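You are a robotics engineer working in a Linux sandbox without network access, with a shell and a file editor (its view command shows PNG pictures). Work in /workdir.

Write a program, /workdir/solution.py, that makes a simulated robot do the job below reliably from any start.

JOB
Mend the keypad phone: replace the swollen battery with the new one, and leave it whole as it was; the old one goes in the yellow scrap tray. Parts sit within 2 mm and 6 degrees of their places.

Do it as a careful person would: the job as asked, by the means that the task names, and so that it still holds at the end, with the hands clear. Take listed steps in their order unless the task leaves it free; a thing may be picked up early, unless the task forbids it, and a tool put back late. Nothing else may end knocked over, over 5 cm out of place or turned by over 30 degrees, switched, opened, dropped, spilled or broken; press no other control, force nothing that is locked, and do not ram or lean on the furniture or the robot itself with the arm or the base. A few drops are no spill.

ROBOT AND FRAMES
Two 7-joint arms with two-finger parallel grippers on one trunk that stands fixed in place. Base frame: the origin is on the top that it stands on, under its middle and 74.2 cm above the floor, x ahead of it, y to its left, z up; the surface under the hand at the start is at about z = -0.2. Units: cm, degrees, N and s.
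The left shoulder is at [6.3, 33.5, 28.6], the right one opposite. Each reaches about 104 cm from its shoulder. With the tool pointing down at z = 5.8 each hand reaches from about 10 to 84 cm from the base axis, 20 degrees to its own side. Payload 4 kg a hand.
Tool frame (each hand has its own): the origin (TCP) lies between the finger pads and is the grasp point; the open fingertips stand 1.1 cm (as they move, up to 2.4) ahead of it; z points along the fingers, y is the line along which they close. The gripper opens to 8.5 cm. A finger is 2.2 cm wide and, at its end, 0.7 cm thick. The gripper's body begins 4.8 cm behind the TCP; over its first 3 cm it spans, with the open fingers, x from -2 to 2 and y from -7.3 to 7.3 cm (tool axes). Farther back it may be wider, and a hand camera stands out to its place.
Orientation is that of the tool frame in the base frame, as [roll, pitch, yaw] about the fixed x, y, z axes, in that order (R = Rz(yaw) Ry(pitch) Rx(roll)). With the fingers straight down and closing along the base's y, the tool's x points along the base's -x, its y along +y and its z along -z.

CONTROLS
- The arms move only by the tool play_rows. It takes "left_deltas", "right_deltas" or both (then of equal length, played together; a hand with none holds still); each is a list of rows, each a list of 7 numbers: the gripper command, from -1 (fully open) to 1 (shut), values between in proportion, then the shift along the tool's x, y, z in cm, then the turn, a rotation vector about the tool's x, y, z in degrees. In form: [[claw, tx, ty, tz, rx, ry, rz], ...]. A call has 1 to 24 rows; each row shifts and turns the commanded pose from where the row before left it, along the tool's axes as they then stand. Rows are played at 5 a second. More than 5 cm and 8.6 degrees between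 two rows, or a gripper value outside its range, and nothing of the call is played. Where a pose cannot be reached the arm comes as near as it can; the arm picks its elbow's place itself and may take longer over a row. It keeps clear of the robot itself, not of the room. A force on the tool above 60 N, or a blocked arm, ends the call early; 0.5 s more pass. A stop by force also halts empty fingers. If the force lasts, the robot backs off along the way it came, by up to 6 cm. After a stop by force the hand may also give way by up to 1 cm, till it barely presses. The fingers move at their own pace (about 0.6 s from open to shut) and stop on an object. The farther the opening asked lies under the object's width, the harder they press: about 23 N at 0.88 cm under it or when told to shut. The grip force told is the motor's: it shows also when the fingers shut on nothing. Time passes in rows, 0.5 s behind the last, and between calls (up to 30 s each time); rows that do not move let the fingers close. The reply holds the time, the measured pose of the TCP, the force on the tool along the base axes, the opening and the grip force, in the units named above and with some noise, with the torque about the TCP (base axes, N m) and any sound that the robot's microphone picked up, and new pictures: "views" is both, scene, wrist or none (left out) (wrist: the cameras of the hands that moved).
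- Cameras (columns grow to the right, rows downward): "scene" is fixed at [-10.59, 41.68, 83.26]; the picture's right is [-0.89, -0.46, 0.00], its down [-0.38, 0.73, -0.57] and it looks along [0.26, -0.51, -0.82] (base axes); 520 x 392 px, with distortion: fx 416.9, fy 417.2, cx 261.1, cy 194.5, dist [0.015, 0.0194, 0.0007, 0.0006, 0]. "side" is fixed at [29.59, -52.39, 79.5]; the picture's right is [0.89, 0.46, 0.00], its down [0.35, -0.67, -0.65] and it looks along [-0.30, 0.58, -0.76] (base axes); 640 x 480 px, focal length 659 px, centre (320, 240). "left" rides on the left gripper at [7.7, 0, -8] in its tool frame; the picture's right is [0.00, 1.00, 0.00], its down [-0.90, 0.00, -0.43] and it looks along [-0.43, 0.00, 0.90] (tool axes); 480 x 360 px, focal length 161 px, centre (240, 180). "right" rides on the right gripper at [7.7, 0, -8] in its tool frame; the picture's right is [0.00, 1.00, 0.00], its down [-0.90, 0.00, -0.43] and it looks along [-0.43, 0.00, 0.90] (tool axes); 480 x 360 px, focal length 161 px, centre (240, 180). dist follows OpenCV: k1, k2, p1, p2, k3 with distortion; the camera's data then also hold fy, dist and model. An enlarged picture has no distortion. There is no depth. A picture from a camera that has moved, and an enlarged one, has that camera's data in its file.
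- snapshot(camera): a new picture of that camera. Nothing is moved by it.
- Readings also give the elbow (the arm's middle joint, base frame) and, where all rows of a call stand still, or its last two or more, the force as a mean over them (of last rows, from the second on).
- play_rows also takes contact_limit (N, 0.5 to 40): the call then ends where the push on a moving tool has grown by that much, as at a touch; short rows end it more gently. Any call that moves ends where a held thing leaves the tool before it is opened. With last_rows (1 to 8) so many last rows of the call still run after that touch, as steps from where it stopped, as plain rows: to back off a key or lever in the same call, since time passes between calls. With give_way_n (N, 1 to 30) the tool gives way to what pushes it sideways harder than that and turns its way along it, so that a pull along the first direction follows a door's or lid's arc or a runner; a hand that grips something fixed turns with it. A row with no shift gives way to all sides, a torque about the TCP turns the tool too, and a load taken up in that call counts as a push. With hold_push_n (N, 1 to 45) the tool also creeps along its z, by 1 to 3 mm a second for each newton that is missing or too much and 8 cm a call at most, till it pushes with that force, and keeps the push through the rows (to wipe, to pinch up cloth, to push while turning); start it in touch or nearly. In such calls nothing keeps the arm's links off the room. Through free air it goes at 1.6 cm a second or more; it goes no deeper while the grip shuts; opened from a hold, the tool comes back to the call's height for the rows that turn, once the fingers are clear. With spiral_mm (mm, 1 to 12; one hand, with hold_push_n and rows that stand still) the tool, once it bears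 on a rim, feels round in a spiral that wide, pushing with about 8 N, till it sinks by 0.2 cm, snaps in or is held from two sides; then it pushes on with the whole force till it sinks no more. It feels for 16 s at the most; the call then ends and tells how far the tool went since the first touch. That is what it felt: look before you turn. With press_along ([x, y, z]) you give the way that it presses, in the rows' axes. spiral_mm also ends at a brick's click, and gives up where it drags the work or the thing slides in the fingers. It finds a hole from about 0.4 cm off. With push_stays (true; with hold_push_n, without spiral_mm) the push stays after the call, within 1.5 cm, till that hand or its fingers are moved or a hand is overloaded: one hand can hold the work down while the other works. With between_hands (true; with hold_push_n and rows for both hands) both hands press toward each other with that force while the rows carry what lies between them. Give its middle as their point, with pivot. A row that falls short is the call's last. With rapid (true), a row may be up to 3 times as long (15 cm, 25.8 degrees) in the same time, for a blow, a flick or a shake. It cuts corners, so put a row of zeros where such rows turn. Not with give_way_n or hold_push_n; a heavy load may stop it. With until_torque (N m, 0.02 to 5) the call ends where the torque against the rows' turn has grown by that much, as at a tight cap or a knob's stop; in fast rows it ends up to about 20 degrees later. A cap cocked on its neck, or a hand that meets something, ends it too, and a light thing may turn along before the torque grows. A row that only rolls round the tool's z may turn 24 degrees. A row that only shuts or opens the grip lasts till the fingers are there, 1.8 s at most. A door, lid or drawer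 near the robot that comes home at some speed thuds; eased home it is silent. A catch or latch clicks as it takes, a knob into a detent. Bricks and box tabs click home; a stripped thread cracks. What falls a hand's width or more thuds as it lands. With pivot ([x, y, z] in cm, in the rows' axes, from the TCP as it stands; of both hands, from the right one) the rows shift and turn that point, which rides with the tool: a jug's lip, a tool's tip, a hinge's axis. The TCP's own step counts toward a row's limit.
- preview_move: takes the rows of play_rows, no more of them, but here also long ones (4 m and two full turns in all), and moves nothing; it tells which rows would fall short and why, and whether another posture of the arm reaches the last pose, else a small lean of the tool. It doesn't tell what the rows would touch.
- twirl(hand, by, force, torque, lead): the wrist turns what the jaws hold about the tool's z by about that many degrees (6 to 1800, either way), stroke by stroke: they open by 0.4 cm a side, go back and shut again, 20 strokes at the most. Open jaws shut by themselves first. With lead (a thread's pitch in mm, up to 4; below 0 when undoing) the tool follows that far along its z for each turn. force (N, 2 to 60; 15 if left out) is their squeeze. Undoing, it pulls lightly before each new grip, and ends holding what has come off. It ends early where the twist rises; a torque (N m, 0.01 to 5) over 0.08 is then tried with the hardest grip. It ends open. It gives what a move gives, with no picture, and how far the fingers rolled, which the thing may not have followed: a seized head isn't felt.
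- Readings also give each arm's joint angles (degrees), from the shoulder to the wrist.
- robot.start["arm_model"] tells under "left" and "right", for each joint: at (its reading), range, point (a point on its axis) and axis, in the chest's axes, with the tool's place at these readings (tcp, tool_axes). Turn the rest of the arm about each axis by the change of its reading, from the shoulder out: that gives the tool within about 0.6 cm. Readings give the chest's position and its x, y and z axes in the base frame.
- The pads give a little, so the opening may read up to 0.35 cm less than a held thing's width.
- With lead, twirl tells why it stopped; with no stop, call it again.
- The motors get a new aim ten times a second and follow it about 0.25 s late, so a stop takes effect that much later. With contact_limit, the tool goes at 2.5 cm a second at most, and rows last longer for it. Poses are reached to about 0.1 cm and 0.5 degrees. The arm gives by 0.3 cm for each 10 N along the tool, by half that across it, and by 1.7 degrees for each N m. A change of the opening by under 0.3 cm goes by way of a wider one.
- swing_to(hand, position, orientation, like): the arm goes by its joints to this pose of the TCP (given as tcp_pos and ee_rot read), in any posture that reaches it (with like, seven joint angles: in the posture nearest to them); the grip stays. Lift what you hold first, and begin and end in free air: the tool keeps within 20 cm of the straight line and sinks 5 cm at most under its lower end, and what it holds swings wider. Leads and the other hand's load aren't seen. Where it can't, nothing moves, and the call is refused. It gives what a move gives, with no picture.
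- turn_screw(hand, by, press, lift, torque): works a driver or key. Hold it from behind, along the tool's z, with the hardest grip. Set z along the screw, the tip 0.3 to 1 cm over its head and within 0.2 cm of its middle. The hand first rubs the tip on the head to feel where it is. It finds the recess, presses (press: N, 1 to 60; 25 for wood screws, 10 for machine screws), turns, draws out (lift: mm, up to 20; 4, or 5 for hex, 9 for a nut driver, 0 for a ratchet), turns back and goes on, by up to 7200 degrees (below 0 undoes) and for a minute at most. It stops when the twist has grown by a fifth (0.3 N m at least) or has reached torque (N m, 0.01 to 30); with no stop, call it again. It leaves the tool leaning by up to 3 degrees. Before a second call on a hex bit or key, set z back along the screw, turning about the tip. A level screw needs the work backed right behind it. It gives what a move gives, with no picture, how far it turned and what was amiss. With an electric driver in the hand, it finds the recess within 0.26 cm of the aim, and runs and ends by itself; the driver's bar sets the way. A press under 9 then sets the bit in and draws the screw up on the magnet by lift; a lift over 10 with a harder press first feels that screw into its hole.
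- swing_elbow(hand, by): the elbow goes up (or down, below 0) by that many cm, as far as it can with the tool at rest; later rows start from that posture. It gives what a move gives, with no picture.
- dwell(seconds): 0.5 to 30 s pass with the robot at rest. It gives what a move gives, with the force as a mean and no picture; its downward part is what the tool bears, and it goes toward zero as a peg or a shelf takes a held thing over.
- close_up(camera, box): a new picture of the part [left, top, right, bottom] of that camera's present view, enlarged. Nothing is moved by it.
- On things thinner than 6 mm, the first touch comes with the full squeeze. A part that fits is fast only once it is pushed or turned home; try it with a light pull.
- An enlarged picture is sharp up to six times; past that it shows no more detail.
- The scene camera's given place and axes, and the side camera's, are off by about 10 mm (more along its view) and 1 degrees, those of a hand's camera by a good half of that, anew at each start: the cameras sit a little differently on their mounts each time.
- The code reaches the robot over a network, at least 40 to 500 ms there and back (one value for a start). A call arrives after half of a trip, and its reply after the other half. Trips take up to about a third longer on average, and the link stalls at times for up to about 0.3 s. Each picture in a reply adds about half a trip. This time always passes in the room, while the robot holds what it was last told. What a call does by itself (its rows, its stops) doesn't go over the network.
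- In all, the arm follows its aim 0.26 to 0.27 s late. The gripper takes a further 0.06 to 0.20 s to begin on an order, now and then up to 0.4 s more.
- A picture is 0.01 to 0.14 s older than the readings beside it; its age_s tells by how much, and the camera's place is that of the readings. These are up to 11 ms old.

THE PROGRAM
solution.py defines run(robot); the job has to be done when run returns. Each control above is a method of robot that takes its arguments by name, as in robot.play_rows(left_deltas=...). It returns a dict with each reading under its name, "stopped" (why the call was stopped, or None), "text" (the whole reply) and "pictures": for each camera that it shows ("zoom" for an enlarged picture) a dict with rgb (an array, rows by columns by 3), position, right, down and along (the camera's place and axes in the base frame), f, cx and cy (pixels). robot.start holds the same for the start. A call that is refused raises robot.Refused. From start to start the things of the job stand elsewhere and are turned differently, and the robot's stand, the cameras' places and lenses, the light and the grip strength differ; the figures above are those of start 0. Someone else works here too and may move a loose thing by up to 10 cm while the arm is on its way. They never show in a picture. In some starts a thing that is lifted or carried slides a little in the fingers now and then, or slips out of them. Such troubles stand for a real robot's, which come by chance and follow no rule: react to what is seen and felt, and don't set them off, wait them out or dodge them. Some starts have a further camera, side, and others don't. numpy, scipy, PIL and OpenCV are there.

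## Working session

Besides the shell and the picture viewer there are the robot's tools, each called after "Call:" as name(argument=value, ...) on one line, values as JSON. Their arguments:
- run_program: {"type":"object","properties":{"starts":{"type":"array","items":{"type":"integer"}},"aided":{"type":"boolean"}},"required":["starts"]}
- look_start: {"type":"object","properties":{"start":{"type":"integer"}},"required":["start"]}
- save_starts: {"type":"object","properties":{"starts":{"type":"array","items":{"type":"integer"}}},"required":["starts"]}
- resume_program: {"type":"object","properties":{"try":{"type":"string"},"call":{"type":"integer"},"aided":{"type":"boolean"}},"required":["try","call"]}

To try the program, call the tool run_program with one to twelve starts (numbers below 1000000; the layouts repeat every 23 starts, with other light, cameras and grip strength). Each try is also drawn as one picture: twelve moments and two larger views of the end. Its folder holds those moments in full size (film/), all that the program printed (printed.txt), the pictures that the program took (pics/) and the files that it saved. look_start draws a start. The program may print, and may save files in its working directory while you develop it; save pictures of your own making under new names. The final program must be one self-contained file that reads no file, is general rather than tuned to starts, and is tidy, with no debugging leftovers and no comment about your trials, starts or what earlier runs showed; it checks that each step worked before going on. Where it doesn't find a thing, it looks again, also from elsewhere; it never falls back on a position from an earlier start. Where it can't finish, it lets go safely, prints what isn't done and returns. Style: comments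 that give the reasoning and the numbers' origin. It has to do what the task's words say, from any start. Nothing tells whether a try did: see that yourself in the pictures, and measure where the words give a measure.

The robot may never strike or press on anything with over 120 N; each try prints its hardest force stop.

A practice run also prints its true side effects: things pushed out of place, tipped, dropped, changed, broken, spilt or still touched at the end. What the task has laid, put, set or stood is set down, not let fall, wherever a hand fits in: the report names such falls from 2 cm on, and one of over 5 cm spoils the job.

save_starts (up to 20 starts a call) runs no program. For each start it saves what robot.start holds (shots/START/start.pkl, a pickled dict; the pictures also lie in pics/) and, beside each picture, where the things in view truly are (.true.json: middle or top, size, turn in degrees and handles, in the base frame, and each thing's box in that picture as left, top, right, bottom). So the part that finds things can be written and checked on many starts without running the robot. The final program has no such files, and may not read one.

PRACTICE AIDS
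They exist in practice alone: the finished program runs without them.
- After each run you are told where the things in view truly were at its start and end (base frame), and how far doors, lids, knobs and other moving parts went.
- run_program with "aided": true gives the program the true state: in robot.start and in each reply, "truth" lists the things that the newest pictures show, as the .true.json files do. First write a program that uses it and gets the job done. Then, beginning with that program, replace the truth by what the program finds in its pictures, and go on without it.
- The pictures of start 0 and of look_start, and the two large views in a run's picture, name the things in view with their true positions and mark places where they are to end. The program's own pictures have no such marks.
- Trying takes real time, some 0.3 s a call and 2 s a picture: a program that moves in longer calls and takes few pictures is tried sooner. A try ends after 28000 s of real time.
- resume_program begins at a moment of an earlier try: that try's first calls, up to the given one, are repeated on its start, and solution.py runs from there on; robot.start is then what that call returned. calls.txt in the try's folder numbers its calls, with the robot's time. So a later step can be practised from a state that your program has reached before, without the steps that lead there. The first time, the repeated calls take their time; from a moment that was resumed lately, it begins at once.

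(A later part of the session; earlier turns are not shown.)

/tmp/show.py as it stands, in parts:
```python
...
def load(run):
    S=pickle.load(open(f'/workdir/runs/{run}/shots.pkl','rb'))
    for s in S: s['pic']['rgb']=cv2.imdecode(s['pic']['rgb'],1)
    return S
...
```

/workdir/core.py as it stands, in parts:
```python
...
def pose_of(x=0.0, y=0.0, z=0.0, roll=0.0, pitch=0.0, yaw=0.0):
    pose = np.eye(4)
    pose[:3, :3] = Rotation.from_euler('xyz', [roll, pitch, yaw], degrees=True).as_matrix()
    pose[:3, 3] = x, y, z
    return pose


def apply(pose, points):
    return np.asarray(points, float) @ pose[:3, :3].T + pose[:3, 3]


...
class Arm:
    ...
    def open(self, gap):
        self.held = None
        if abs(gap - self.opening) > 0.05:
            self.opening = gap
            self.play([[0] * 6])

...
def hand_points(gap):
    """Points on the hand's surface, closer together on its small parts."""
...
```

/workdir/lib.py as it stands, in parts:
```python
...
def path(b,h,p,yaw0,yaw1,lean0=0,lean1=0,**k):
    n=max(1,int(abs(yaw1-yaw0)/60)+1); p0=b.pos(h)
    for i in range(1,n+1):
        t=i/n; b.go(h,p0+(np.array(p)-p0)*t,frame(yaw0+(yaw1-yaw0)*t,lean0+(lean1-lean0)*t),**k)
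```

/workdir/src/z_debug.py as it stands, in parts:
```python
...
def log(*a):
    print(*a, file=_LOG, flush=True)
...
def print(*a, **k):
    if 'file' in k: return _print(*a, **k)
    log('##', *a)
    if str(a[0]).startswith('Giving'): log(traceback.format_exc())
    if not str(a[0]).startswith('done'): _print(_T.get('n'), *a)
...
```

Call:
run_program(starts=[107,108,109,110,111,112,113,114,115,116,117,118], aided=true)

```text
start 107: the program ran to its end; ended at 521 s after 269 calls; force stops 0; side effects: none; picture: runs/042_start107/film.png
truly, at the start (base frame, cm): red keypad phone middle [17.1, 1.4, 0.9], turned -84.0 degrees; new battery middle [12.5, -17.0, 1.5], turned -90.0 degrees; battery cover middle [17.3, -0.2, 1.3], turned -84.0 degrees; scrap top [13.4, 17.3, 0.4], turned -80.0 degrees; leaflet middle [34.4, 1.1, 13.1], turned -89.0 degrees; yellow scrap tray middle [13.4, 17.3, 1.5], turned -80.0 degrees; enamel mug middle [37.0, -31.0, 3.8], turned -125.0 degrees; sticky notes middle [35.0, 48.0, 0.3], turned -73.0 degrees
truly, at the end (base frame, cm): red keypad phone middle [17.0, 1.3, 0.9], turned -84.0 degrees; new battery middle [17.2, -0.2, 1.2], turned -84.0 degrees; battery cover middle [17.2, -0.3, 1.3], turned -84.0 degrees; swollen battery middle [13.2, 17.4, 0.7], turned -145.0 degrees; scrap top [13.4, 17.3, 0.4], turned -80.0 degrees; enamel mug middle [37.0, -31.0, 3.8], turned -125.0 degrees; bench supply middle [12.9, -51.5, 6.6], turned -90.0 degrees; sticky notes middle [35.0, 48.0, 0.3], turned -73.0 degrees; yellow scrap tray middle [13.4, 17.3, 1.5], turned -80.0 degrees; leaflet middle [34.4, 1.1, 13.1], turned -89.0 degrees; back shell middle [4.2, 57.5, 1.4], turned -90.0 degrees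; red plug middle [-5.5, -47.0, 0.3], turned 0.0 degrees
144 the new battery slipped out of the fingers
158 the new battery did not lie flat
cpu 76 looks 92 elbow 28

start 108: the program ran to its end; ended at 432 s after 226 calls; force stops 0; side effects: none; picture: runs/042_start108/film.png
truly, at the start (base frame, cm): red keypad phone middle [15.2, -5.5, 0.9], turned -95.0 degrees; new battery middle [12.5, -17.0, 1.5], turned -90.0 degrees; battery cover middle [15.0, -7.1, 1.3], turned -95.0 degrees; scrap top [13.5, 13.3, 0.4], turned -87.0 degrees; enamel mug middle [37.0, -31.0, 3.8], turned -125.0 degrees; leaflet middle [33.6, 4.9, 13.1], turned -93.0 degrees; bench supply middle [12.9, -51.5, 6.6], turned -90.0 degrees; yellow scrap tray middle [13.5, 13.3, 1.5], turned -87.0 degrees
truly, at the end (base frame, cm): red keypad phone middle [15.2, -5.4, 0.9], turned -94.0 degrees; new battery middle [15.1, -6.9, 1.2], turned -94.0 degrees; battery cover middle [15.1, -7.0, 1.3], turned -94.0 degrees; swollen battery middle [13.6, 13.4, 0.7], turned -146.0 degrees; scrap top [13.5, 13.3, 0.4], turned -87.0 degrees; enamel mug middle [37.0, -31.0, 3.8], turned -125.0 degrees; bench supply middle [12.9, -51.5, 6.6], turned -90.0 degrees; sticky notes middle [35.0, 48.0, 0.3], turned -73.0 degrees; leaflet middle [33.6, 4.9, 13.1], turned -93.0 degrees; yellow scrap tray middle [13.5, 13.3, 1.5], turned -87.0 degrees; back shell middle [4.2, 57.5, 1.4], turned -90.0 degrees; red plug middle [-5.5, -47.0, 0.3], turned 0.0 degrees
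cpu 55 looks 66 elbow 27

start 109: the program ran to its end; ended at 416 s after 219 calls; force stops 0; side effects: none; picture: runs/042_start109/film.png
truly, at the start (base frame, cm): red keypad phone middle [12.5, 1.6, 0.9], turned -96.0 degrees; new battery middle [12.5, -17.0, 1.5], turned -90.0 degrees; battery cover middle [12.4, 0.0, 1.3], turned -96.0 degrees; scrap top [8.7, 17.2, 0.4], turned -72.0 degrees; leaflet middle [34.8, 2.4, 13.1], turned -89.0 degrees; enamel mug middle [37.0, -31.0, 3.8], turned -125.0 degrees; sticky notes middle [35.0, 48.0, 0.3], turned -73.0 degrees
truly, at the end (base frame, cm): red keypad phone middle [12.5, 1.6, 0.9], turned -95.0 degrees; new battery middle [12.4, 0.0, 1.2], turned -95.0 degrees; battery cover middle [12.4, 0.0, 1.3], turned -95.0 degrees; swollen battery middle [8.8, 17.3, 0.7], turned -144.0 degrees; scrap top [8.7, 17.2, 0.4], turned -72.0 degrees; enamel mug middle [37.0, -31.0, 3.8], turned -125.0 degrees; bench supply middle [12.9, -51.5, 6.6], turned -90.0 degrees; sticky notes middle [35.0, 48.0, 0.3], turned -73.0 degrees; yellow scrap tray middle [8.7, 17.2, 1.5], turned -72.0 degrees; leaflet middle [34.8, 2.4, 13.1], turned -89.0 degrees; back shell middle [4.2, 57.5, 1.4], turned -90.0 degrees; red plug middle [-5.5, -47.0, 0.3], turned 0.0 degrees
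cpu 39 looks 66 elbow 28

start 110: the program ran to its end; ended at 527 s after 236 calls; force stops 0; side effects: none; picture: runs/042_start110/film.png
truly, at the start (base frame, cm): red keypad phone middle [12.1, 1.7, 0.9], turned -117.0 degrees; new battery middle [12.5, -17.0, 1.5], turned -90.0 degrees; battery cover middle [11.3, 0.2, 1.3], turned -117.0 degrees; scrap top [6.8, 17.1, 0.4], turned -78.0 degrees; leaflet middle [34.4, -0.5, 13.1], turned -88.0 degrees; enamel mug middle [37.0, -31.0, 3.8], turned -125.0 degrees; yellow scrap tray middle [6.8, 17.1, 1.5], turned -78.0 degrees; sticky notes middle [35.0, 48.0, 0.3], turned -73.0 degrees
truly, at the end (base frame, cm): red keypad phone middle [12.1, 1.7, 0.9], turned -117.0 degrees; new battery middle [11.5, 0.3, 1.2], turned -117.0 degrees; battery cover middle [11.4, 0.2, 1.3], turned -117.0 degrees; swollen battery middle [6.7, 17.3, 0.7], turned -144.0 degrees; scrap top [6.8, 17.2, 0.4], turned -78.0 degrees; enamel mug middle [37.0, -31.0, 3.8], turned -125.0 degrees; bench supply middle [12.9, -51.5, 6.6], turned -90.0 degrees; sticky notes middle [35.0, 48.0, 0.3], turned -73.0 degrees; yellow scrap tray middle [6.8, 17.2, 1.5], turned -78.0 degrees; leaflet middle [34.4, -0.5, 13.1], turned -88.0 degrees; back shell middle [4.2, 57.5, 1.4], turned -90.0 degrees; red plug middle [-5.5, -47.0, 0.3], turned 0.0 degrees
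38 the phone slipped out of the fingers
cpu 46 looks 70 elbow 27

start 111: the program ran to its end; ended at 556 s after 278 calls; force stops 0; side effects: none; picture: runs/042_start111/film.png
truly, at the start (base frame, cm): red keypad phone middle [14.2, -2.7, 0.9], turned -111.0 degrees; new battery middle [12.5, -16.9, 1.5], turned -92.0 degrees; battery cover middle [13.6, -4.2, 1.3], turned -111.0 degrees; scrap top [8.3, 14.2, 0.4], turned -57.0 degrees; leaflet middle [34.1, 5.1, 13.1], turned -88.0 degrees; enamel mug middle [37.0, -31.0, 3.8], turned -125.0 degrees; bench supply middle [12.9, -51.5, 6.6], turned -90.0 degrees; yellow scrap tray middle [8.3, 14.2, 1.5], turned -57.0 degrees
truly, at the end (base frame, cm): red keypad phone middle [14.3, -2.6, 0.9], turned -111.0 degrees; new battery middle [13.7, -4.0, 1.2], turned -111.0 degrees; battery cover middle [13.7, -4.1, 1.3], turned -111.0 degrees; swollen battery middle [8.6, 14.3, 0.7], turned -145.0 degrees; scrap top [8.3, 14.2, 0.4], turned -57.0 degrees; enamel mug middle [37.0, -31.0, 3.8], turned -125.0 degrees; bench supply middle [12.9, -51.5, 6.6], turned -90.0 degrees; sticky notes middle [35.0, 48.0, 0.3], turned -73.0 degrees; leaflet middle [34.1, 5.1, 13.1], turned -88.0 degrees; yellow scrap tray middle [8.3, 14.2, 1.5], turned -57.0 degrees; back shell middle [4.2, 57.5, 1.4], turned -90.0 degrees; red plug middle [-5.5, -47.0, 0.3], turned 0.0 degrees
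179 the cover is not clearly seen in the fingers
cpu 68 looks 86 elbow 28

start 112: the program ran to its end; ended at 398 s after 219 calls; force stops 0; side effects: none; picture: runs/042_start112/film.png
truly, at the start (base frame, cm): red keypad phone middle [15.2, 4.5, 0.9], turned -72.0 degrees; new battery middle [12.5, -17.0, 1.5], turned -90.0 degrees; battery cover middle [15.7, 3.0, 1.3], turned -72.0 degrees; scrap top [8.5, 19.1, 0.4], turned -93.0 degrees; leaflet middle [34.2, 8.2, 13.1], turned -89.0 degrees; enamel mug middle [37.0, -31.0, 3.8], turned -125.0 degrees; sticky notes middle [35.0, 48.0, 0.3], turned -73.0 degrees; yellow scrap tray middle [8.5, 19.1, 1.5], turned -93.0 degrees
truly, at the end (base frame, cm): red keypad phone middle [15.4, 4.6, 0.9], turned -71.0 degrees; new battery middle [15.8, 3.2, 1.2], turned -72.0 degrees; battery cover middle [15.9, 3.1, 1.3], turned -71.0 degrees; swollen battery middle [8.5, 19.3, 0.7], turned -144.0 degrees; scrap top [8.5, 19.1, 0.4], turned -93.0 degrees; enamel mug middle [37.0, -31.0, 3.8], turned -125.0 degrees; bench supply middle [12.9, -51.5, 6.6], turned -90.0 degrees; sticky notes middle [35.0, 48.0, 0.3], turned -73.0 degrees; leaflet middle [34.2, 8.2, 13.1], turned -89.0 degrees; yellow scrap tray middle [8.5, 19.1, 1.5], turned -93.0 degrees; back shell middle [4.2, 57.5, 1.4], turned -90.0 degrees; red plug middle [-5.5, -47.0, 0.3], turned 0.0 degrees
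cpu 40 looks 66 elbow 28

start 113: the program ran to its end; ended at 397 s after 213 calls; force stops 0; side effects: none; picture: runs/042_start113/film.png
truly, at the start (base frame, cm): red keypad phone middle [18.9, 2.3, 0.9], turned -86.0 degrees; new battery middle [12.5, -17.0, 1.5], turned -90.0 degrees; battery cover middle [19.0, 0.7, 1.3], turned -86.0 degrees; scrap top [7.3, 14.2, 0.4], turned -108.0 degrees; leaflet middle [34.7, 0.7, 13.1], turned -91.0 degrees; enamel mug middle [37.0, -31.0, 3.8], turned -125.0 degrees; yellow scrap tray middle [7.3, 14.2, 1.5], turned -108.0 degrees; sticky notes middle [35.0, 48.0, 0.3], turned -73.0 degrees
truly, at the end (base frame, cm): red keypad phone middle [18.9, 2.3, 0.9], turned -86.0 degrees; new battery middle [19.0, 0.8, 1.2], turned -86.0 degrees; battery cover middle [19.0, 0.7, 1.3], turned -86.0 degrees; swollen battery middle [7.2, 14.3, 0.7], turned -146.0 degrees; scrap top [7.3, 14.2, 0.4], turned -108.0 degrees; enamel mug middle [37.0, -31.0, 3.8], turned -125.0 degrees; bench supply middle [12.9, -51.5, 6.6], turned -90.0 degrees; sticky notes middle [35.0, 48.0, 0.3], turned -73.0 degrees; yellow scrap tray middle [7.3, 14.2, 1.5], turned -108.0 degrees; leaflet middle [34.7, 0.7, 13.1], turned -91.0 degrees; back shell middle [4.2, 57.5, 1.4], turned -90.0 degrees
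cpu 39 looks 66 elbow 28

start 114: the program ran to its end; ended at 415 s after 224 calls; force stops 0; side effects: none; picture: runs/042_start114/film.png
truly, at the start (base frame, cm): red keypad phone middle [19.2, -1.8, 0.9], turned -90.0 degrees; new battery middle [12.5, -17.0, 1.5], turned -90.0 degrees; battery cover middle [19.2, -3.4, 1.3], turned -90.0 degrees; scrap top [7.6, 15.3, 0.4], turned -113.0 degrees; leaflet middle [34.3, 4.0, 13.1], turned -88.0 degrees; enamel mug middle [37.0, -31.0, 3.8], turned -125.0 degrees; yellow scrap tray middle [7.6, 15.3, 1.5], turned -113.0 degrees
truly, at the end (base frame, cm): red keypad phone middle [19.2, -1.7, 0.9], turned -90.0 degrees; new battery middle [19.1, -3.2, 1.2], turned -90.0 degrees; battery cover middle [19.2, -3.3, 1.3], turned -90.0 degrees; swollen battery middle [7.5, 15.3, 0.7], turned -145.0 degrees; scrap top [7.6, 15.3, 0.4], turned -113.0 degrees; enamel mug middle [37.0, -31.0, 3.8], turned -125.0 degrees; bench supply middle [12.9, -51.5, 6.6], turned -90.0 degrees; sticky notes middle [35.0, 48.0, 0.3], turned -73.0 degrees; leaflet middle [34.3, 4.0, 13.1], turned -88.0 degrees; yellow scrap tray middle [7.6, 15.3, 1.5], turned -113.0 degrees; back shell middle [4.2, 57.5, 1.4], turned -90.0 degrees; red plug middle [-5.5, -47.0, 0.3], turned 0.0 degrees
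cpu 37 looks 66 elbow 28

start 115: the program ran to its end; ended at 429 s after 220 calls; force stops 0; side effects: none; picture: runs/042_start115/film.png
truly, at the start (base frame, cm): red keypad phone middle [12.1, -2.3, 0.9], turned -110.0 degrees; new battery middle [12.5, -17.0, 1.5], turned -90.0 degrees; battery cover middle [11.6, -3.8, 1.3], turned -110.0 degrees; scrap top [5.0, 14.7, 0.4], turned -126.0 degrees; leaflet middle [34.6, 0.4, 13.1], turned -92.0 degrees; enamel mug middle [37.0, -31.0, 3.8], turned -125.0 degrees; bench supply middle [12.9, -51.5, 6.6], turned -90.0 degrees
truly, at the end (base frame, cm): red keypad phone middle [12.2, -2.3, 0.9], turned -110.0 degrees; new battery middle [11.6, -3.7, 1.2], turned -110.0 degrees; battery cover middle [11.6, -3.8, 1.3], turned -110.0 degrees; swollen battery middle [5.0, 14.7, 0.7], turned -115.0 degrees; scrap top [5.0, 14.7, 0.4], turned -126.0 degrees; enamel mug middle [37.0, -31.0, 3.8], turned -125.0 degrees; bench supply middle [12.9, -51.5, 6.6], turned -90.0 degrees; sticky notes middle [35.0, 48.0, 0.3], turned -73.0 degrees; leaflet middle [34.6, 0.4, 13.1], turned -92.0 degrees; yellow scrap tray middle [5.0, 14.7, 1.5], turned -126.0 degrees; back shell middle [4.2, 57.5, 1.4], turned -90.0 degrees; red plug middle [-5.5, -47.0, 0.3], turned 0.0 degrees
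cpu 51 looks 66 elbow 28

start 116: the program ran to its end; ended at 443 s after 222 calls; force stops 0; side effects: none; picture: runs/042_start116/film.png
truly, at the start (base frame, cm): red keypad phone middle [13.4, 0.2, 0.9], turned -90.0 degrees; new battery middle [12.5, -17.0, 1.5], turned -90.0 degrees; battery cover middle [13.4, -1.4, 1.3], turned -90.0 degrees; scrap top [10.1, 16.2, 0.4], turned -61.0 degrees; leaflet middle [33.8, 3.9, 13.1], turned -90.0 degrees; enamel mug middle [37.0, -31.0, 3.8], turned -125.0 degrees; yellow scrap tray middle [10.1, 16.2, 1.5], turned -61.0 degrees; sticky notes middle [35.0, 48.0, 0.3], turned -73.0 degrees
truly, at the end (base frame, cm): red keypad phone middle [13.4, 0.1, 0.9], turned -89.0 degrees; new battery middle [13.4, -1.4, 1.2], turned -89.0 degrees; battery cover middle [13.4, -1.5, 1.3], turned -89.0 degrees; swollen battery middle [10.0, 16.4, 0.7], turned -145.0 degrees; scrap top [10.1, 16.2, 0.4], turned -61.0 degrees; enamel mug middle [37.0, -31.0, 3.8], turned -125.0 degrees; bench supply middle [12.9, -51.5, 6.6], turned -90.0 degrees; sticky notes middle [35.0, 48.0, 0.3], turned -73.0 degrees; leaflet middle [33.8, 3.9, 13.1], turned -90.0 degrees; yellow scrap tray middle [10.1, 16.2, 1.5], turned -61.0 degrees; back shell middle [4.2, 57.5, 1.4], turned -90.0 degrees; red plug middle [-5.5, -47.0, 0.3], turned 0.0 degrees
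cpu 46 looks 66 elbow 28

start 117: the program ran to its end; ended at 530 s after 274 calls; force stops 0; side effects: none; picture: runs/042_start117/film.png
truly, at the start (base frame, cm): red keypad phone middle [17.2, -2.8, 0.9], turned -110.0 degrees; new battery middle [12.5, -17.0, 1.5], turned -90.0 degrees; battery cover middle [16.7, -4.3, 1.3], turned -110.0 degrees; scrap top [13.3, 14.0, 0.4], turned -120.0 degrees; leaflet middle [34.1, 0.0, 13.1], turned -90.0 degrees; enamel mug middle [37.0, -31.0, 3.8], turned -125.0 degrees; yellow scrap tray middle [13.3, 14.0, 1.5], turned -120.0 degrees; bench supply middle [12.9, -51.5, 6.6], turned -90.0 degrees
truly, at the end (base frame, cm): red keypad phone middle [17.3, -2.9, 0.9], turned -110.0 degrees; new battery middle [16.8, -4.4, 1.2], turned -110.0 degrees; battery cover middle [16.7, -4.4, 1.3], turned -110.0 degrees; swollen battery middle [13.2, 14.2, 0.7], turned -146.0 degrees; scrap top [13.3, 14.0, 0.4], turned -120.0 degrees; enamel mug middle [37.0, -31.0, 3.8], turned -125.0 degrees; bench supply middle [12.9, -51.5, 6.6], turned -90.0 degrees; sticky notes middle [35.0, 48.0, 0.3], turned -73.0 degrees; yellow scrap tray middle [13.3, 14.0, 1.5], turned -120.0 degrees; leaflet middle [34.1, 0.0, 13.1], turned -90.0 degrees; back shell middle [4.2, 57.5, 1.4], turned -90.0 degrees; red plug middle [-5.5, -47.0, 0.3], turned 0.0 degrees
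145 the new battery slipped out of the fingers
161 the new battery did not lie flat
cpu 95 looks 92 elbow 28

start 118: the program ran to its end; ended at 426 s after 217 calls; force stops 0; side effects: none; picture: runs/042_start118/film.png
truly, at the start (base frame, cm): red keypad phone middle [17.3, 2.4, 0.9], turned -125.0 degrees; new battery middle [12.5, -17.0, 1.5], turned -90.0 degrees; battery cover middle [16.4, 1.1, 1.3], turned -125.0 degrees; scrap top [9.6, 18.7, 0.4], turned -116.0 degrees; leaflet middle [34.1, 0.0, 13.1], turned -90.0 degrees; enamel mug middle [37.0, -31.0, 3.8], turned -125.0 degrees; yellow scrap tray middle [9.6, 18.7, 1.5], turned -116.0 degrees; sticky notes middle [35.0, 48.0, 0.3], turned -73.0 degrees
truly, at the end (base frame, cm): red keypad phone middle [17.3, 2.3, 0.9], turned -125.0 degrees; new battery middle [16.4, 1.1, 1.2], turned -125.0 degrees; battery cover middle [16.4, 1.0, 1.3], turned -125.0 degrees; swollen battery middle [9.5, 18.8, 0.7], turned -146.0 degrees; scrap top [9.6, 18.7, 0.4], turned -116.0 degrees; enamel mug middle [37.0, -31.0, 3.8], turned -125.0 degrees; bench supply middle [12.9, -51.5, 6.6], turned -90.0 degrees; sticky notes middle [35.0, 48.0, 0.3], turned -73.0 degrees; yellow scrap tray middle [9.6, 18.7, 1.5], turned -116.0 degrees; leaflet middle [34.1, 0.0, 13.1], turned -90.0 degrees; back shell middle [4.2, 57.5, 1.4], turned -90.0 degrees; red plug middle [-5.5, -47.0, 0.3], turned 0.0 degrees
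cpu 40 looks 66 elbow 28
```

```bash
cd /workdir; cat > /tmp/leaf.py <<'EOF'
import sys,pickle,glob
for d in sorted(glob.glob('/workdir/runs/%s*'%sys.argv[1])):
    try: S=pickle.load(open(d+'/shots.pkl','rb'))
    except Exception: continue
    last={}
    for i,s in enumerate(S):
        for n,t in (s['truth'] or {}).items():
            if n in ('leaflet','yellow scrap tray','enamel mug','bench supply'):
                c=t['centre']
                if n in last and max(abs(a-b) for a,b in zip(c,last[n][0]))>0.15: print(d[-12:],n,last[n],'->',c,'call',s['call'])
                last[n]=(c,s['call'])
EOF
python3 /tmp/leaf.py 04; python3 /tmp/leaf.py 03 | tail -20; grep -n -B12 -A3 'not clearly' runs/042_start111/log.txt | cut -c1-200
```

```text
/038_start78 leaflet ([32.7, -0.2, 13.1], 69) -> [32.9, -0.2, 13.1] call 99
/039_start78 leaflet ([32.7, -0.2, 13.1], 82) -> [33.0, -0.2, 13.1] call 113
283-  171 333s r play_ 16.99 -1.98 26.0 | 180.0 0.1 -179.9 |F 0.4 |g 5.71 0.1 |J 65 6 -5 109 0 64 108 |ex 8 
284-  172 335s r play_ 17.94 7.2 8.34 | 179.9 -0.1 -115.6 |F 0.3 |g 5.71 0.0 |J 63 33 -13 109 11 38 160 |ex 16 
285-  173 LOOK #58 cover
286-    SEE cover (17.92 7.09 -0.01 | 0.0 -0.0 -115.5) TRUE (17.8 7.1 0.0 | tilt 0 yaw -116.0) match 1.00 signs [1.]
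287-    FIT cover (17.92 7.09 -0.00 | 0.0 -0.0 -115.5) from (17.92 7.09 0.00 | 0.0 0.0 -115.5) TRUE (17.8 7.1 0.0 | tilt 0 yaw -116.0) match 1.00 shows 0.25
288-  174 339s r play_ 17.89 6.98 3.79 | 179.9 -0.1 -115.7 |F -0.2 |g 5.71 0.0 |J 63 39 -13 111 16 31 155 |ex 18 
289-  175 342s r play_ 17.97 7.04 2.34 | 180.0 -0.1 -115.7 |F -0.1 |g 5.71 0.0 |J 64 40 -13 111 17 29 155 |ex 18 
290-  176 343s r play_ 18.01 7.11 2.32 | 179.9 0.4 -115.7 |F 0.8 |g 4.64 26.6 |J 64 40 -12 111 17 29 154 |ex 18 
291-  177 346s r play_ 17.94 7.11 6.13 | 179.9 0.4 -115.7 |F -0.4 |g 4.64 26.0 |J 62 36 -15 110 16 34 155 |ex 17 
292-  178 354s r play_ 15.28 -8.93 4.67 | -179.5 -0.2 -114.8 |F -0.1 |g 4.64 25.9 |J 58 27 -13 140 26 14 148 |ex 16 
293-  179 LOOK #59 cover
294-    FIT cover (15.53 -8.90 2.36 | 0.6 -0.3 -115.7) from (15.24 -8.89 2.33 | 0.5 -0.1 -114.6) TRUE (16.6 -6.3 2.3 | tilt 1 yaw -117.0) match 0.19 shows 0.01
295:## the cover is not clearly seen in the fingers
296-  180 LOOK #60 scrap tray
297-    SEE scrap tray None TRUE (8.3 14.2 0.0 | tilt 0 yaw -57.0) 
298-  181 LOOK #61 None
```

```bash
cd /workdir; cat > /tmp/leaf2.py <<'EOF'
import sys,pickle,glob,re; sys.path.insert(0,'/workdir')
from core import *
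for d in sys.argv[1:]:
    S=pickle.load(open('/workdir/runs/'+d+'/shots.pkl','rb'))
    print(d,[(s['call'],s['truth']['leaflet']['centre'][:2]) for s in S if s['truth'] and 'leaflet' in s['truth']][::3])
    out=[]
    for l in open('/workdir/runs/'+d+'/log.txt'):
        m=re.match(r'  (\d+) \d+s (\w) \w+ (\S+) (\S+) (\S+) \| (\S+) (\S+) (\S+) \|F (\S+) \|g (\S+)',l)
        if m:
            v=[float(x) for x in m.groups()[2:]]
            p=apply(pose_of(*v[:6]),hand_points(round(v[7],1)))
            out.append(((0.82*(23.4+.8-p[:,0])+.57*p[:,2]).min(),m.group(1),m.group(2),v[:6]))
    for o in sorted(out)[:5]: print('  %.1f'%o[0],*o[1:])
EOF
python3 /tmp/leaf2.py 041_start104 041_start105 039_start78; python3 - <<'EOF'
import pickle
S=pickle.load(open('/workdir/runs/041_start104/shots.pkl','rb'))
print([s['truth']['leaflet'] for s in S if s['truth'] and 'leaflet' in s['truth']][0])
EOF
```

```text
041_start104 [(4, [35.4, 0.6]), (9, [35.4, 0.6]), (15, [35.4, 0.6]), (21, [35.4, 0.6]), (25, [35.4, 0.6]), (29, [35.4, 0.6]), (46, [35.4, 0.6]), (54, [35.4, 0.6]), (60, [35.4, 0.6]), (64, [35.4, 0.6]), (97, [35.4, 0.6]), (101, [35.4, 0.6]), (104, [35.4, 0.6]), (108, [35.4, 0.6]), (130, [35.4, 0.6]), (134, [35.4, 0.6]), (137, [35.4, 0.6]), (149, [35.4, 0.6]), (165, [35.4, 0.6]), (169, [35.4, 0.6]), (172, [35.4, 0.6]), (184, [35.4, 0.6]), (197, [35.4, 0.6]), (200, [35.4, 0.6]), (204, [35.4, 0.6]), (218, [35.4, 0.6]), (238, [35.4, 0.6]), (259, [35.4, 0.6])]
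  2.5 81 l [18.27, -1.49, 4.27, 179.8, 33.0, 64.6]
  2.5 80 l [18.27, -1.48, 4.27, 179.9, 33.0, 64.7]
  2.5 78 l [18.29, -1.51, 4.31, 179.5, 33.0, 64.5]
  2.6 83 l [18.28, -1.5, 4.3, 180.0, 32.8, 64.8]
  2.6 79 l [18.25, -1.45, 4.29, -179.9, 32.7, 64.9]
041_start105 [(4, [33.6, -0.9]), (9, [33.6, -0.9]), (15, [33.6, -0.9]), (21, [33.6, -0.9]), (25, [33.6, -0.9]), (29, [33.6, -0.9]), (45, [33.6, -0.9]), (53, [33.6, -0.9]), (59, [33.6, -0.9]), (63, [33.6, -0.9]), (99, [33.6, -0.9]), (103, [33.6, -0.9]), (106, [33.6, -0.9]), (110, [33.6, -0.9]), (130, [33.6, -0.9]), (134, [33.6, -0.9]), (137, [33.6, -0.9]), (148, [33.6, -0.9]), (164, [33.6, -0.9]), (178, [33.6, -0.9]), (182, [33.6, -0.9]), (185, [33.6, -0.9]), (196, [33.6, -0.9]), (210, [33.6, -0.9]), (214, [33.6, -0.9]), (218, [33.6, -0.9]), (228, [33.6, -0.9]), (246, [33.6, -0.9]), (264, [33.6, -0.9])]
  1.6 267 l [18.84, -0.45, 2.49, -179.9, 0.2, -115.6]
  1.7 268 l [18.7, -0.53, 2.49, 179.8, 0.2, -116.0]
  1.7 43 l [18.66, -0.37, 2.36, -179.6, 0.0, -114.9]
  1.9 41 l [18.85, -0.34, 2.59, 179.9, -0.2, -114.4]
  1.9 92 r [19.51, 5.65, 2.59, 179.6, 0.3, -25.9]
039_start78 [(4, [32.7, -0.2]), (9, [32.7, -0.2]), (15, [32.7, -0.2]), (21, [32.7, -0.2]), (25, [32.7, -0.2]), (29, [32.7, -0.2]), (44, [32.7, -0.2]), (49, [32.7, -0.2]), (67, [32.7, -0.2]), (73, [32.7, -0.2]), (78, [32.7, -0.2]), (113, [33.0, -0.2]), (116, [33.0, -0.2]), (120, [33.0, -0.2]), (124, [33.0, -0.2]), (141, [33.0, -0.2]), (144, [33.0, -0.2]), (148, [33.0, -0.2]), (159, [33.0, -0.2]), (172, [33.0, -0.2]), (175, [33.0, -0.2]), (196, [33.0, -0.2]), (199, [33.0, -0.2]), (213, [33.0, -0.2]), (216, [33.0, -0.2]), (228, [33.0, -0.2]), (242, [33.0, -0.2]), (246, [33.0, -0.2]), (267, [33.0, -0.2]), (270, [33.0, -0.2]), (273, [33.0, -0.2]), (278, [33.0, -0.2]), (300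, [33.0, -0.2]), (305, [33.0, -0.2]), (324, [33.0, -0.2]), (337, [33.0, -0.2])]
  1.8 339 l [18.48, -1.36, 2.35, 179.8, -0.2, -115.6]
  1.9 340 l [18.37, -1.29, 2.34, 179.8, -0.2, -115.6]
  2.0 59 l [18.34, -0.95, 2.44, 179.8, -0.4, -115.3]
  2.0 341 l [18.35, -1.31, 2.49, -179.6, 0.2, -115.1]
  2.2 58 l [18.34, -0.95, 2.45, 179.8, -0.4, -115.3]
{'name': 'leaflet', 'centre': [35.4, 0.6, 13.1], 'size': [42.0, 19.3, 26.5], 'yaw': -90.0, 'tilt': 0, 'foot_top_z': [-0.2, 26.3]}
```

View /workdir/runs/041_start104/film.png

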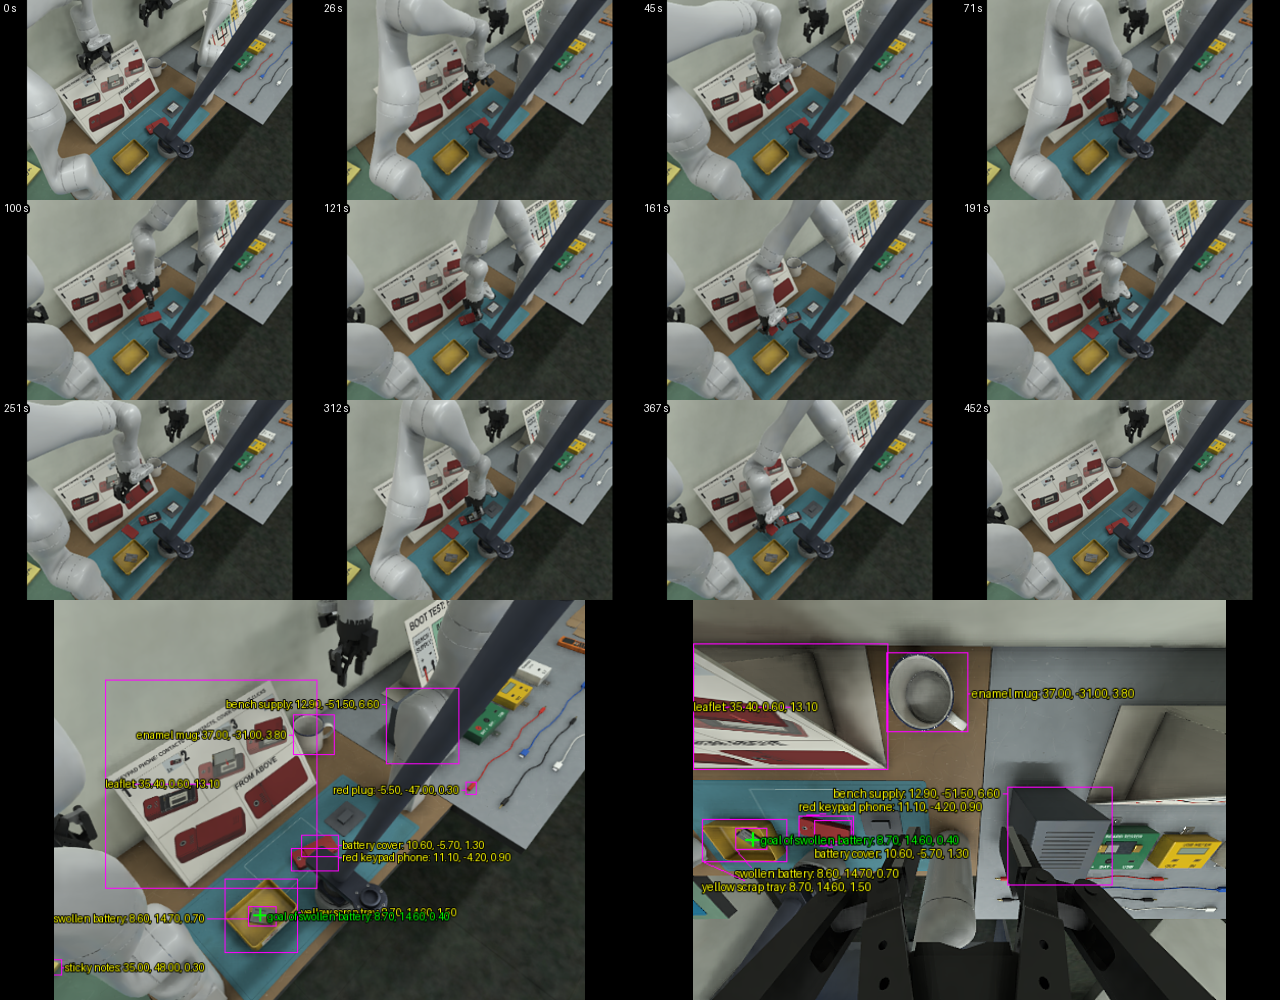

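```bash
cd /workdir; for r in 041_start104 041_start105; do head -5 runs/$r/log.txt | cut -c1-220; head -5 runs/$r/calls.txt | cut -c1-250; done; ls shots | tr '\n' ' '; python3 - <<'EOF'
import pickle,glob,json
for s in range(23):
    try: st=pickle.load(open(f'/workdir/shots/{s}/start.pkl','rb'))
    except Exception as e: print(s,e); continue
    t=[x for f in glob.glob(f'/workdir/shots/{s}/**/*.true.json',recursive=True) for x in (lambda j: j if isinstance(j,list) else j.get('things',[]))(json.load(open(f))) if x['name']=='leaflet']
    print(s,st['left_tcp_pos'],st['left_ee_rot'],[int(v) for v in st['left_joint angles']],st['right_tcp_pos'],[int(v) for v in st['right_joint angles']],t and t[0]['centre'])
EOF
```

```text
  1 7s r swing 28.02 -34.94 26.94 | 180.0 0.1 0.2 |F 0.5 |g 8.52 0.1 |J -4 -9 0 122 0 67 5 |ex 0 
  2 14s l swing 28.0 35.03 27.01 | 179.9 -0.2 0.0 |F 0.1 |g 8.5 0.2 |J -5 -9 0 122 0 67 5 |ex -1 
  3 20s l swing 16.96 2.04 25.94 | 179.9 0.0 -179.8 |F -0.1 |g 8.5 0.0 |J 65 6 -5 109 0 64 108 |ex 8 
  4 LOOK #0 None
  5 21s l play_ 17.04 1.94 26.05 | -180.0 0.0 179.7 |F 0.3 |g 8.5 0.1 |J 65 6 -5 108 0 64 109 |ex 8 
1 6.7 s swing_to
2 13.7 s swing_to
3 19.7 s swing_to
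4 19.8 s close_up
5 20.8 s play_rows
  1 7s r swing 27.99 -34.99 27.03 | -180.0 0.1 -0.2 |F -0.6 |g 8.5 0.0 |J -6 -9 0 122 0 67 5 |ex 0 
  2 15s l swing 28.01 35.01 26.99 | 180.0 -0.1 -0.2 |F 0.6 |g 8.52 0.1 |J -5 -9 0 122 0 67 5 |ex 0 
  3 21s l swing 17.04 1.97 26.05 | -180.0 0.2 179.9 |F -0.1 |g 8.52 0.1 |J 66 6 -4 109 0 64 108 |ex 8 
  4 LOOK #0 None
  5 22s l play_ 16.97 2.04 25.94 | -180.0 0.2 179.9 |F -0.8 |g 8.52 0.0 |J 66 6 -4 109 0 64 108 |ex 8 
1 6.8 s swing_to
2 14.6 s swing_to
3 20.9 s swing_to
4 21.2 s close_up
5 22.5 s play_rows
0 1 10 11 12 13 14 15 16 17 18 19 2 20 21 22 3 4 5 6 7 8 9 0 [37.18, 5.74, 34.74] [180.0, 0.0, -180.0] [30, 14, -13, 82, 3, 83, 135] [35.91, -28.74, 24.52] [-109, -40, -74, 113, -38, 81, -133] [34.6, 0.4, 13.1]
1 [35.19, 13.25, 34.74] [180.0, 0.0, 180.0] [9, 7, -28, 92, 3, 81, 142] [33.8, -16.5, 27.01] [0, 6, -33, 107, 4, 66, 145] [33.8, 3.9, 13.1]
2 [37.07, 6.35, 26.92] [180.0, 0.0, 180.0] [33, 16, -9, 94, 2, 69, 136] [38.61, -25.03, 34.73] [127, -35, 73, 97, 33, 93, 124] [34.1, 0.0, 13.1]
3 [32.61, 18.74, 29.43] [-180.0, 0.0, 180.0] [18, 0, -9, 108, 0, 70, 151] [36.38, -9.67, 32.86] [18, 11, -23, 90, 4, 78, 137] [34.1, 0.0, 13.1]
4 [35.53, 12.32, 34.76] [180.0, 0.0, -180.0] [12, 8, -26, 91, 3, 81, 141] [34.32, -15.44, 32.25] [1, 5, -33, 98, 3, 76, 144] [34.6, 7.4, 13.1]
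5 [36.1, 10.54, 34.76] [180.0, 0.0, -180.0] [17, 10, -23, 88, 4, 82, 139] [38.86, -24.56, 33.68] [-45, 36, -101, 95, 35, 92, 123] [34.8, 2.5, 13.1]
6 [26.61, 26.59, 28.32] [180.0, 0.0, -180.0] [54, -14, 29, 121, 7, 70, 151] [37.02, -6.72, 34.73] [30, 13, -12, 83, 3, 83, 136] [32.6, 1.3, 13.1]
7 [35.62, 12.16, 34.74] [180.0, 0.0, -180.0] [10, 8, -28, 90, 4, 81, 140] [32.95, -18.12, 32.97] [25, 0, -3, 102, 0, 77, 151] [33.8, 2.7, 13.1]
8 [37.49, 3.03, 29.18] [180.0, 0.0, -180.0] [41, 18, -2, 87, 0, 74, 135] [36.03, -28.56, 34.74] [120, -39, 63, 101, 35, 97, 121] [33.2, 3.6, 13.1]
9 [37.06, 6.55, 29.99] [-180.0, 0.0, -180.0] [28, 15, -15, 90, 4, 74, 135] [37.42, -26.67, 31.9] [-109, -43, -65, 100, -39, 98, -134] [32.7, -0.2, 13.1]
10 [36.3, 9.82, 34.72] [180.0, 0.0, 180.0] [19, 10, -21, 87, 4, 82, 138] [33.25, -17.6, 26.87] [4, 4, -26, 109, 2, 66, 148] [33.2, 1.0, 13.1]
11 [36.03, 10.85, 34.71] [-180.0, 0.0, -180.0] [15, 10, -25, 89, 4, 81, 139] [33.3, -17.51, 31.36] [11, 2, -19, 103, 0, 74, 149] [34.4, 0.8, 13.1]
12 [37.62, 0.82, 28.46] [180.0, 0.0, 180.0] [33, 21, -16, 84, 6, 74, 128] [34.58, -30.3, 29.94] [-103, -32, -68, 108, -30, 85, -138] [34.8, 0.2, 13.1]
13 [36.52, 9.03, 34.73] [-180.0, 0.0, -180.0] [21, 11, -20, 86, 4, 82, 137] [37.93, -26.04, 34.73] [126, -38, 69, 98, 35, 95, 121] [33.7, -0.5, 13.1]
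14 [36.42, 9.32, 34.75] [180.0, 0.0, 180.0] [22, 11, -19, 87, 3, 82, 138] [39.36, -23.79, 34.75] [-42, 15, -73, 92, 15, 83, 147] [33.1, 3.6, 13.1]
15 [35.0, 13.8, 34.73] [180.0, 0.0, 180.0] [5, 6, -31, 92, 3, 81, 142] [34.26, -15.54, 31.43] [1, 5, -32, 100, 3, 75, 144] [34.4, 1.1, 13.1]
16 [37.31, 4.77, 32.47] [-180.0, 0.0, -180.0] [31, 16, -13, 84, 3, 79, 134] [37.12, -27.18, 34.72] [122, -36, 68, 99, 33, 94, 124] [33.6, 4.9, 13.1]
17 [39.17, 24.06, 32.33] [180.0, 0.0, 180.0] [-29, 9, -51, 96, 7, 77, 156] [34.17, -15.73, 24.43] [1, 9, -34, 110, 6, 62, 141] [34.8, 2.4, 13.1]
18 [39.4, 23.7, 31.7] [180.0, 0.0, 180.0] [-8, 7, -26, 97, 3, 75, 160] [36.55, -8.84, 34.74] [23, 11, -18, 86, 3, 82, 137] [34.4, -0.5, 13.1]
19 [36.27, 9.99, 33.47] [180.0, 0.0, -180.0] [21, 10, -19, 90, 3, 79, 139] [32.41, -19.13, 24.5] [2, 4, -26, 115, 2, 61, 150] [34.1, 5.1, 13.1]
20 [35.13, 29.72, 34.73] [-180.0, 0.0, -180.0] [108, -30, 66, 102, 27, 90, 135] [36.67, -8.36, 34.74] [25, 12, -17, 85, 3, 82, 137] [34.2, 8.2, 13.1]
21 [33.59, 16.94, 31.77] [-180.0, 0.0, -180.0] [15, 2, -14, 102, 0, 75, 149] [35.13, -13.39, 34.73] [9, 7, -28, 92, 3, 81, 142] [34.7, 0.7, 13.1]
22 [36.15, 10.39, 34.75] [180.0, 0.0, -180.0] [15, 10, -26, 88, 4, 82, 138] [38.71, -24.84, 32.15] [-45, 37, -101, 97, 36, 90, 121] [34.3, 4.0, 13.1]
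```

```bash
cd /workdir; python3 - <<'EOF'
import pickle,glob,json,collections
L={}
for s in range(23):
    t=[x for f in glob.glob(f'/workdir/shots/{s}/**/*.true.json',recursive=True) for x in (lambda j: j if isinstance(j,list) else j.get('things',[]))(json.load(open(f))) if x['name']=='leaflet']
    L[s]=t[0]['centre'][:2]
R=collections.defaultdict(list)
for d in sorted(glob.glob('/workdir/runs/0[34]*')):
    try: S=pickle.load(open(d+'/shots.pkl','rb'))
    except Exception: continue
    n=int(d.split('start')[1]); c=[s['truth']['leaflet']['centre'][:2] for s in S if s.get('truth') and 'leaflet' in s['truth']]
    if c: R[n%23].append((n,[round(a-b,1) for a,b in zip(c[0],L[n%23])],[round(a-b,1) for a,b in zip(c[-1],c[0])]))
for k in sorted(R): print(k,len(R[k]),[r for r in R[k] if any(r[1]) or any(r[2])])
EOF
ls runs/041_start104/film runs/041_start104
```

```text
0 4 []
1 4 []
2 4 []
3 4 []
4 3 []
5 3 []
6 1 []
7 3 [(53, [1.0, -0.8], [0.0, 0.0])]
8 3 []
9 3 [(78, [0.0, 0.0], [0.2, 0.0]), (78, [0.0, 0.0], [0.3, 0.0])]
10 3 []
11 5 []
12 4 [(104, [0.6, 0.4], [0.0, 0.0])]
13 3 [(105, [-0.1, -0.4], [0.0, 0.0])]
14 3 []
15 3 []
16 5 []
17 3 []
18 3 []
19 3 []
20 3 [(89, [0.7, -0.2], [0.0, 0.0])]
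21 3 []
22 3 []
runs/041_start104:
calls.txt
film
film.png
log.txt
pics
printed.txt
shots.pkl
solution.py

runs/041_start104/film:
00_0s.png
01_26s.png
02_45s.png
03_71s.png
04_100s.png
05_121s.png
06_161s.png
07_191s.png
08_251s.png
09_312s.png
10_367s.png
11_452s.png
```

```bash
cd /workdir; cat kin.py | head -40; cat /tmp/p.py | head -30; grep -h -o 'hardest press.*' runs/04*/log.txt | cut -c1-100 | sort | uniq -c | sort -rn | head -5
```

```text
import numpy as np, pickle
from scipy.spatial.transform import Rotation as Rot
from lib import *
st=pickle.load(open('shots/1/start.pkl','rb'))
def fk(m,q,chest=np.array([0,0,28.58])):
    R=np.eye(3); t=np.zeros(3); pts=[]; axs=[]
    for i in range(7):
        p=R@np.array(m['point'][i])+t; a=R@np.array(m['axis'][i]); a/=np.linalg.norm(a)
        pts.append(p+chest); axs.append(a)
        Q=Rot.from_rotvec(a*np.radians(q[i]-m['at'][i])).as_matrix()
        R=Q@R; t=Q@(t-p)+p
    return R@np.array(m['tcp'])+t+chest, R@np.array(m['tool_axes']).T, np.array(pts), np.array(axs)
if __name__=='__main__':
    m=st['arm_model']['right']
    print(m['at'],st['arm_model']['left']['at'])
    for q in ([20.1, 54.9, -87.2, 117.6, 59.0, 72.9, 175.6],[21.2, 54.4, -89.4, 120.0, 60.3, 71.6, 171.9],[27.9, 46.5, -68.4, 125.6, 58.9, 51.8, 136.0],[0]*7):
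        p,R,pts,ax=fk(m,q); print(p,Rot.from_matrix(R).as_euler('xyz',degrees=True),pts[3],pts[5])
    print(pts,ax,R)
    p,R,pts,ax=fk(st['arm_model']['left'],[0]*7); print(pts,ax,R,p)
    for s in range(23):
        d=pickle.load(open(f'shots/{s}/start.pkl','rb')); print(s,d['left_joint angles'],d['right_joint angles'],d['left_ee_rot'],d['right_ee_rot'])
import sys,json,time; sys.path.insert(0,'/workdir')
from core import *
import core,pickle
np.set_printoptions(precision=1,suppress=True,linewidth=200)
class R: pass
def d(m): return m and (m.arm.name[0],m.grip[:3,3],Rotation.from_matrix(m.grip[:3,:3]).as_euler('xyz',degrees=True)[1:],m.goal[:2,3],round(heading(m.goal)))
def setup(s,xmax=22.6):
    R.start=pickle.load(open(f'/workdir/shots/{s}/start.pkl','rb')); job=Job(R); T={}
    for c in('scene','side','left','right'):
        t=json.load(open(f'/workdir/shots/{s}/pics/000_{c}.true.json')); t=t if isinstance(t,list) else t.get('things',t)
        for x in t: T[x['name']]=x
    b=job.bench=Bench((-2.8,-27.8,xmax,28)); ph=T['red keypad phone']; tr=T.get('scrap') or dict(top=T['yellow scrap tray']['centre'],yaw=T['yellow scrap tray']['yaw']) if ('scrap' in T or 'yellow scrap tray' in T) else dict(top=[9.2,18.5],yaw=-116)
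    b.lies={PHONE:pose_of(*ph['centre'][:2],yaw=ph['yaw']),TRAY:pose_of(*tr['top'][:2],yaw=tr['yaw']),NEW_BATTERY:pose_of(12.5,-17,1.2,yaw=-90),STAND:pose_of(12.5,-17,yaw=-90)}
    return job,b
class Fake(Arm):
    tool=None; stance=None
def holding(job,kind,pose,grip):
    a=Fake.__new__(Fake); a.__dict__.update(job.right.__dict__); a.held,a.grip,a.tool=kind,grip,pose@grip; a.stance=a.stance_for(a.tool); return a
if __name__=='__main__':
  for s in range(int(sys.argv[1]),23,2):
    job,b=setup(s)
    b.lies[OPEN_PHONE]=WORK_PLACES[0]; del b.lies[PHONE]; t0=time.time()
    place=b.spare_place(holding(job,COVER,WORK_PLACES[0]@COVER_SEAT,np.linalg.inv(COVER_SEAT)@PULL_GRIP))
    print(s,'tray',b.lies[TRAY][:2,3],'cover',place is not None and (place[:2,3],round(heading(place))),'%.1fs'%(time.time()-t0),end=' ')
    b.lies[COVER]=place; m=b.plan(COVER,[WORK_PLACES[0]@COVER_SEAT],[job.right,job.left],COVER.grips[:1]); print('back',m and m.arm.name[0],end=' ')
    b.lies[OLD_BATTERY]=WORK_PLACES[0]@BAY; tray=b.lies[TRAY]
    m=b.plan(OLD_BATTERY,[pose_of(*apply(tray, [x, y, 0])[:2], TRAY.floor, yaw=-115 + change) for x, y in ((0, 0), (1.5, 0), (-1.5, 0), (0, 1), (0, -1)) for change in (-30, 0, -60, 30, -90, 60, 90, -120, 120)],[job.right,job.left],OLD_BATTERY.grips); print('scrap',m and (m.arm.name[0],round(heading(m.goal))),end=' ')
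    del b.lies[OLD_BATTERY]; m=b.plan(NEW_BATTERY,[WORK_PLACES[0]@BAY],[job.left,job.right],NEW_BATTERY.grips[:1]); print('new',m and m.arm.name[0],flush=True)
```

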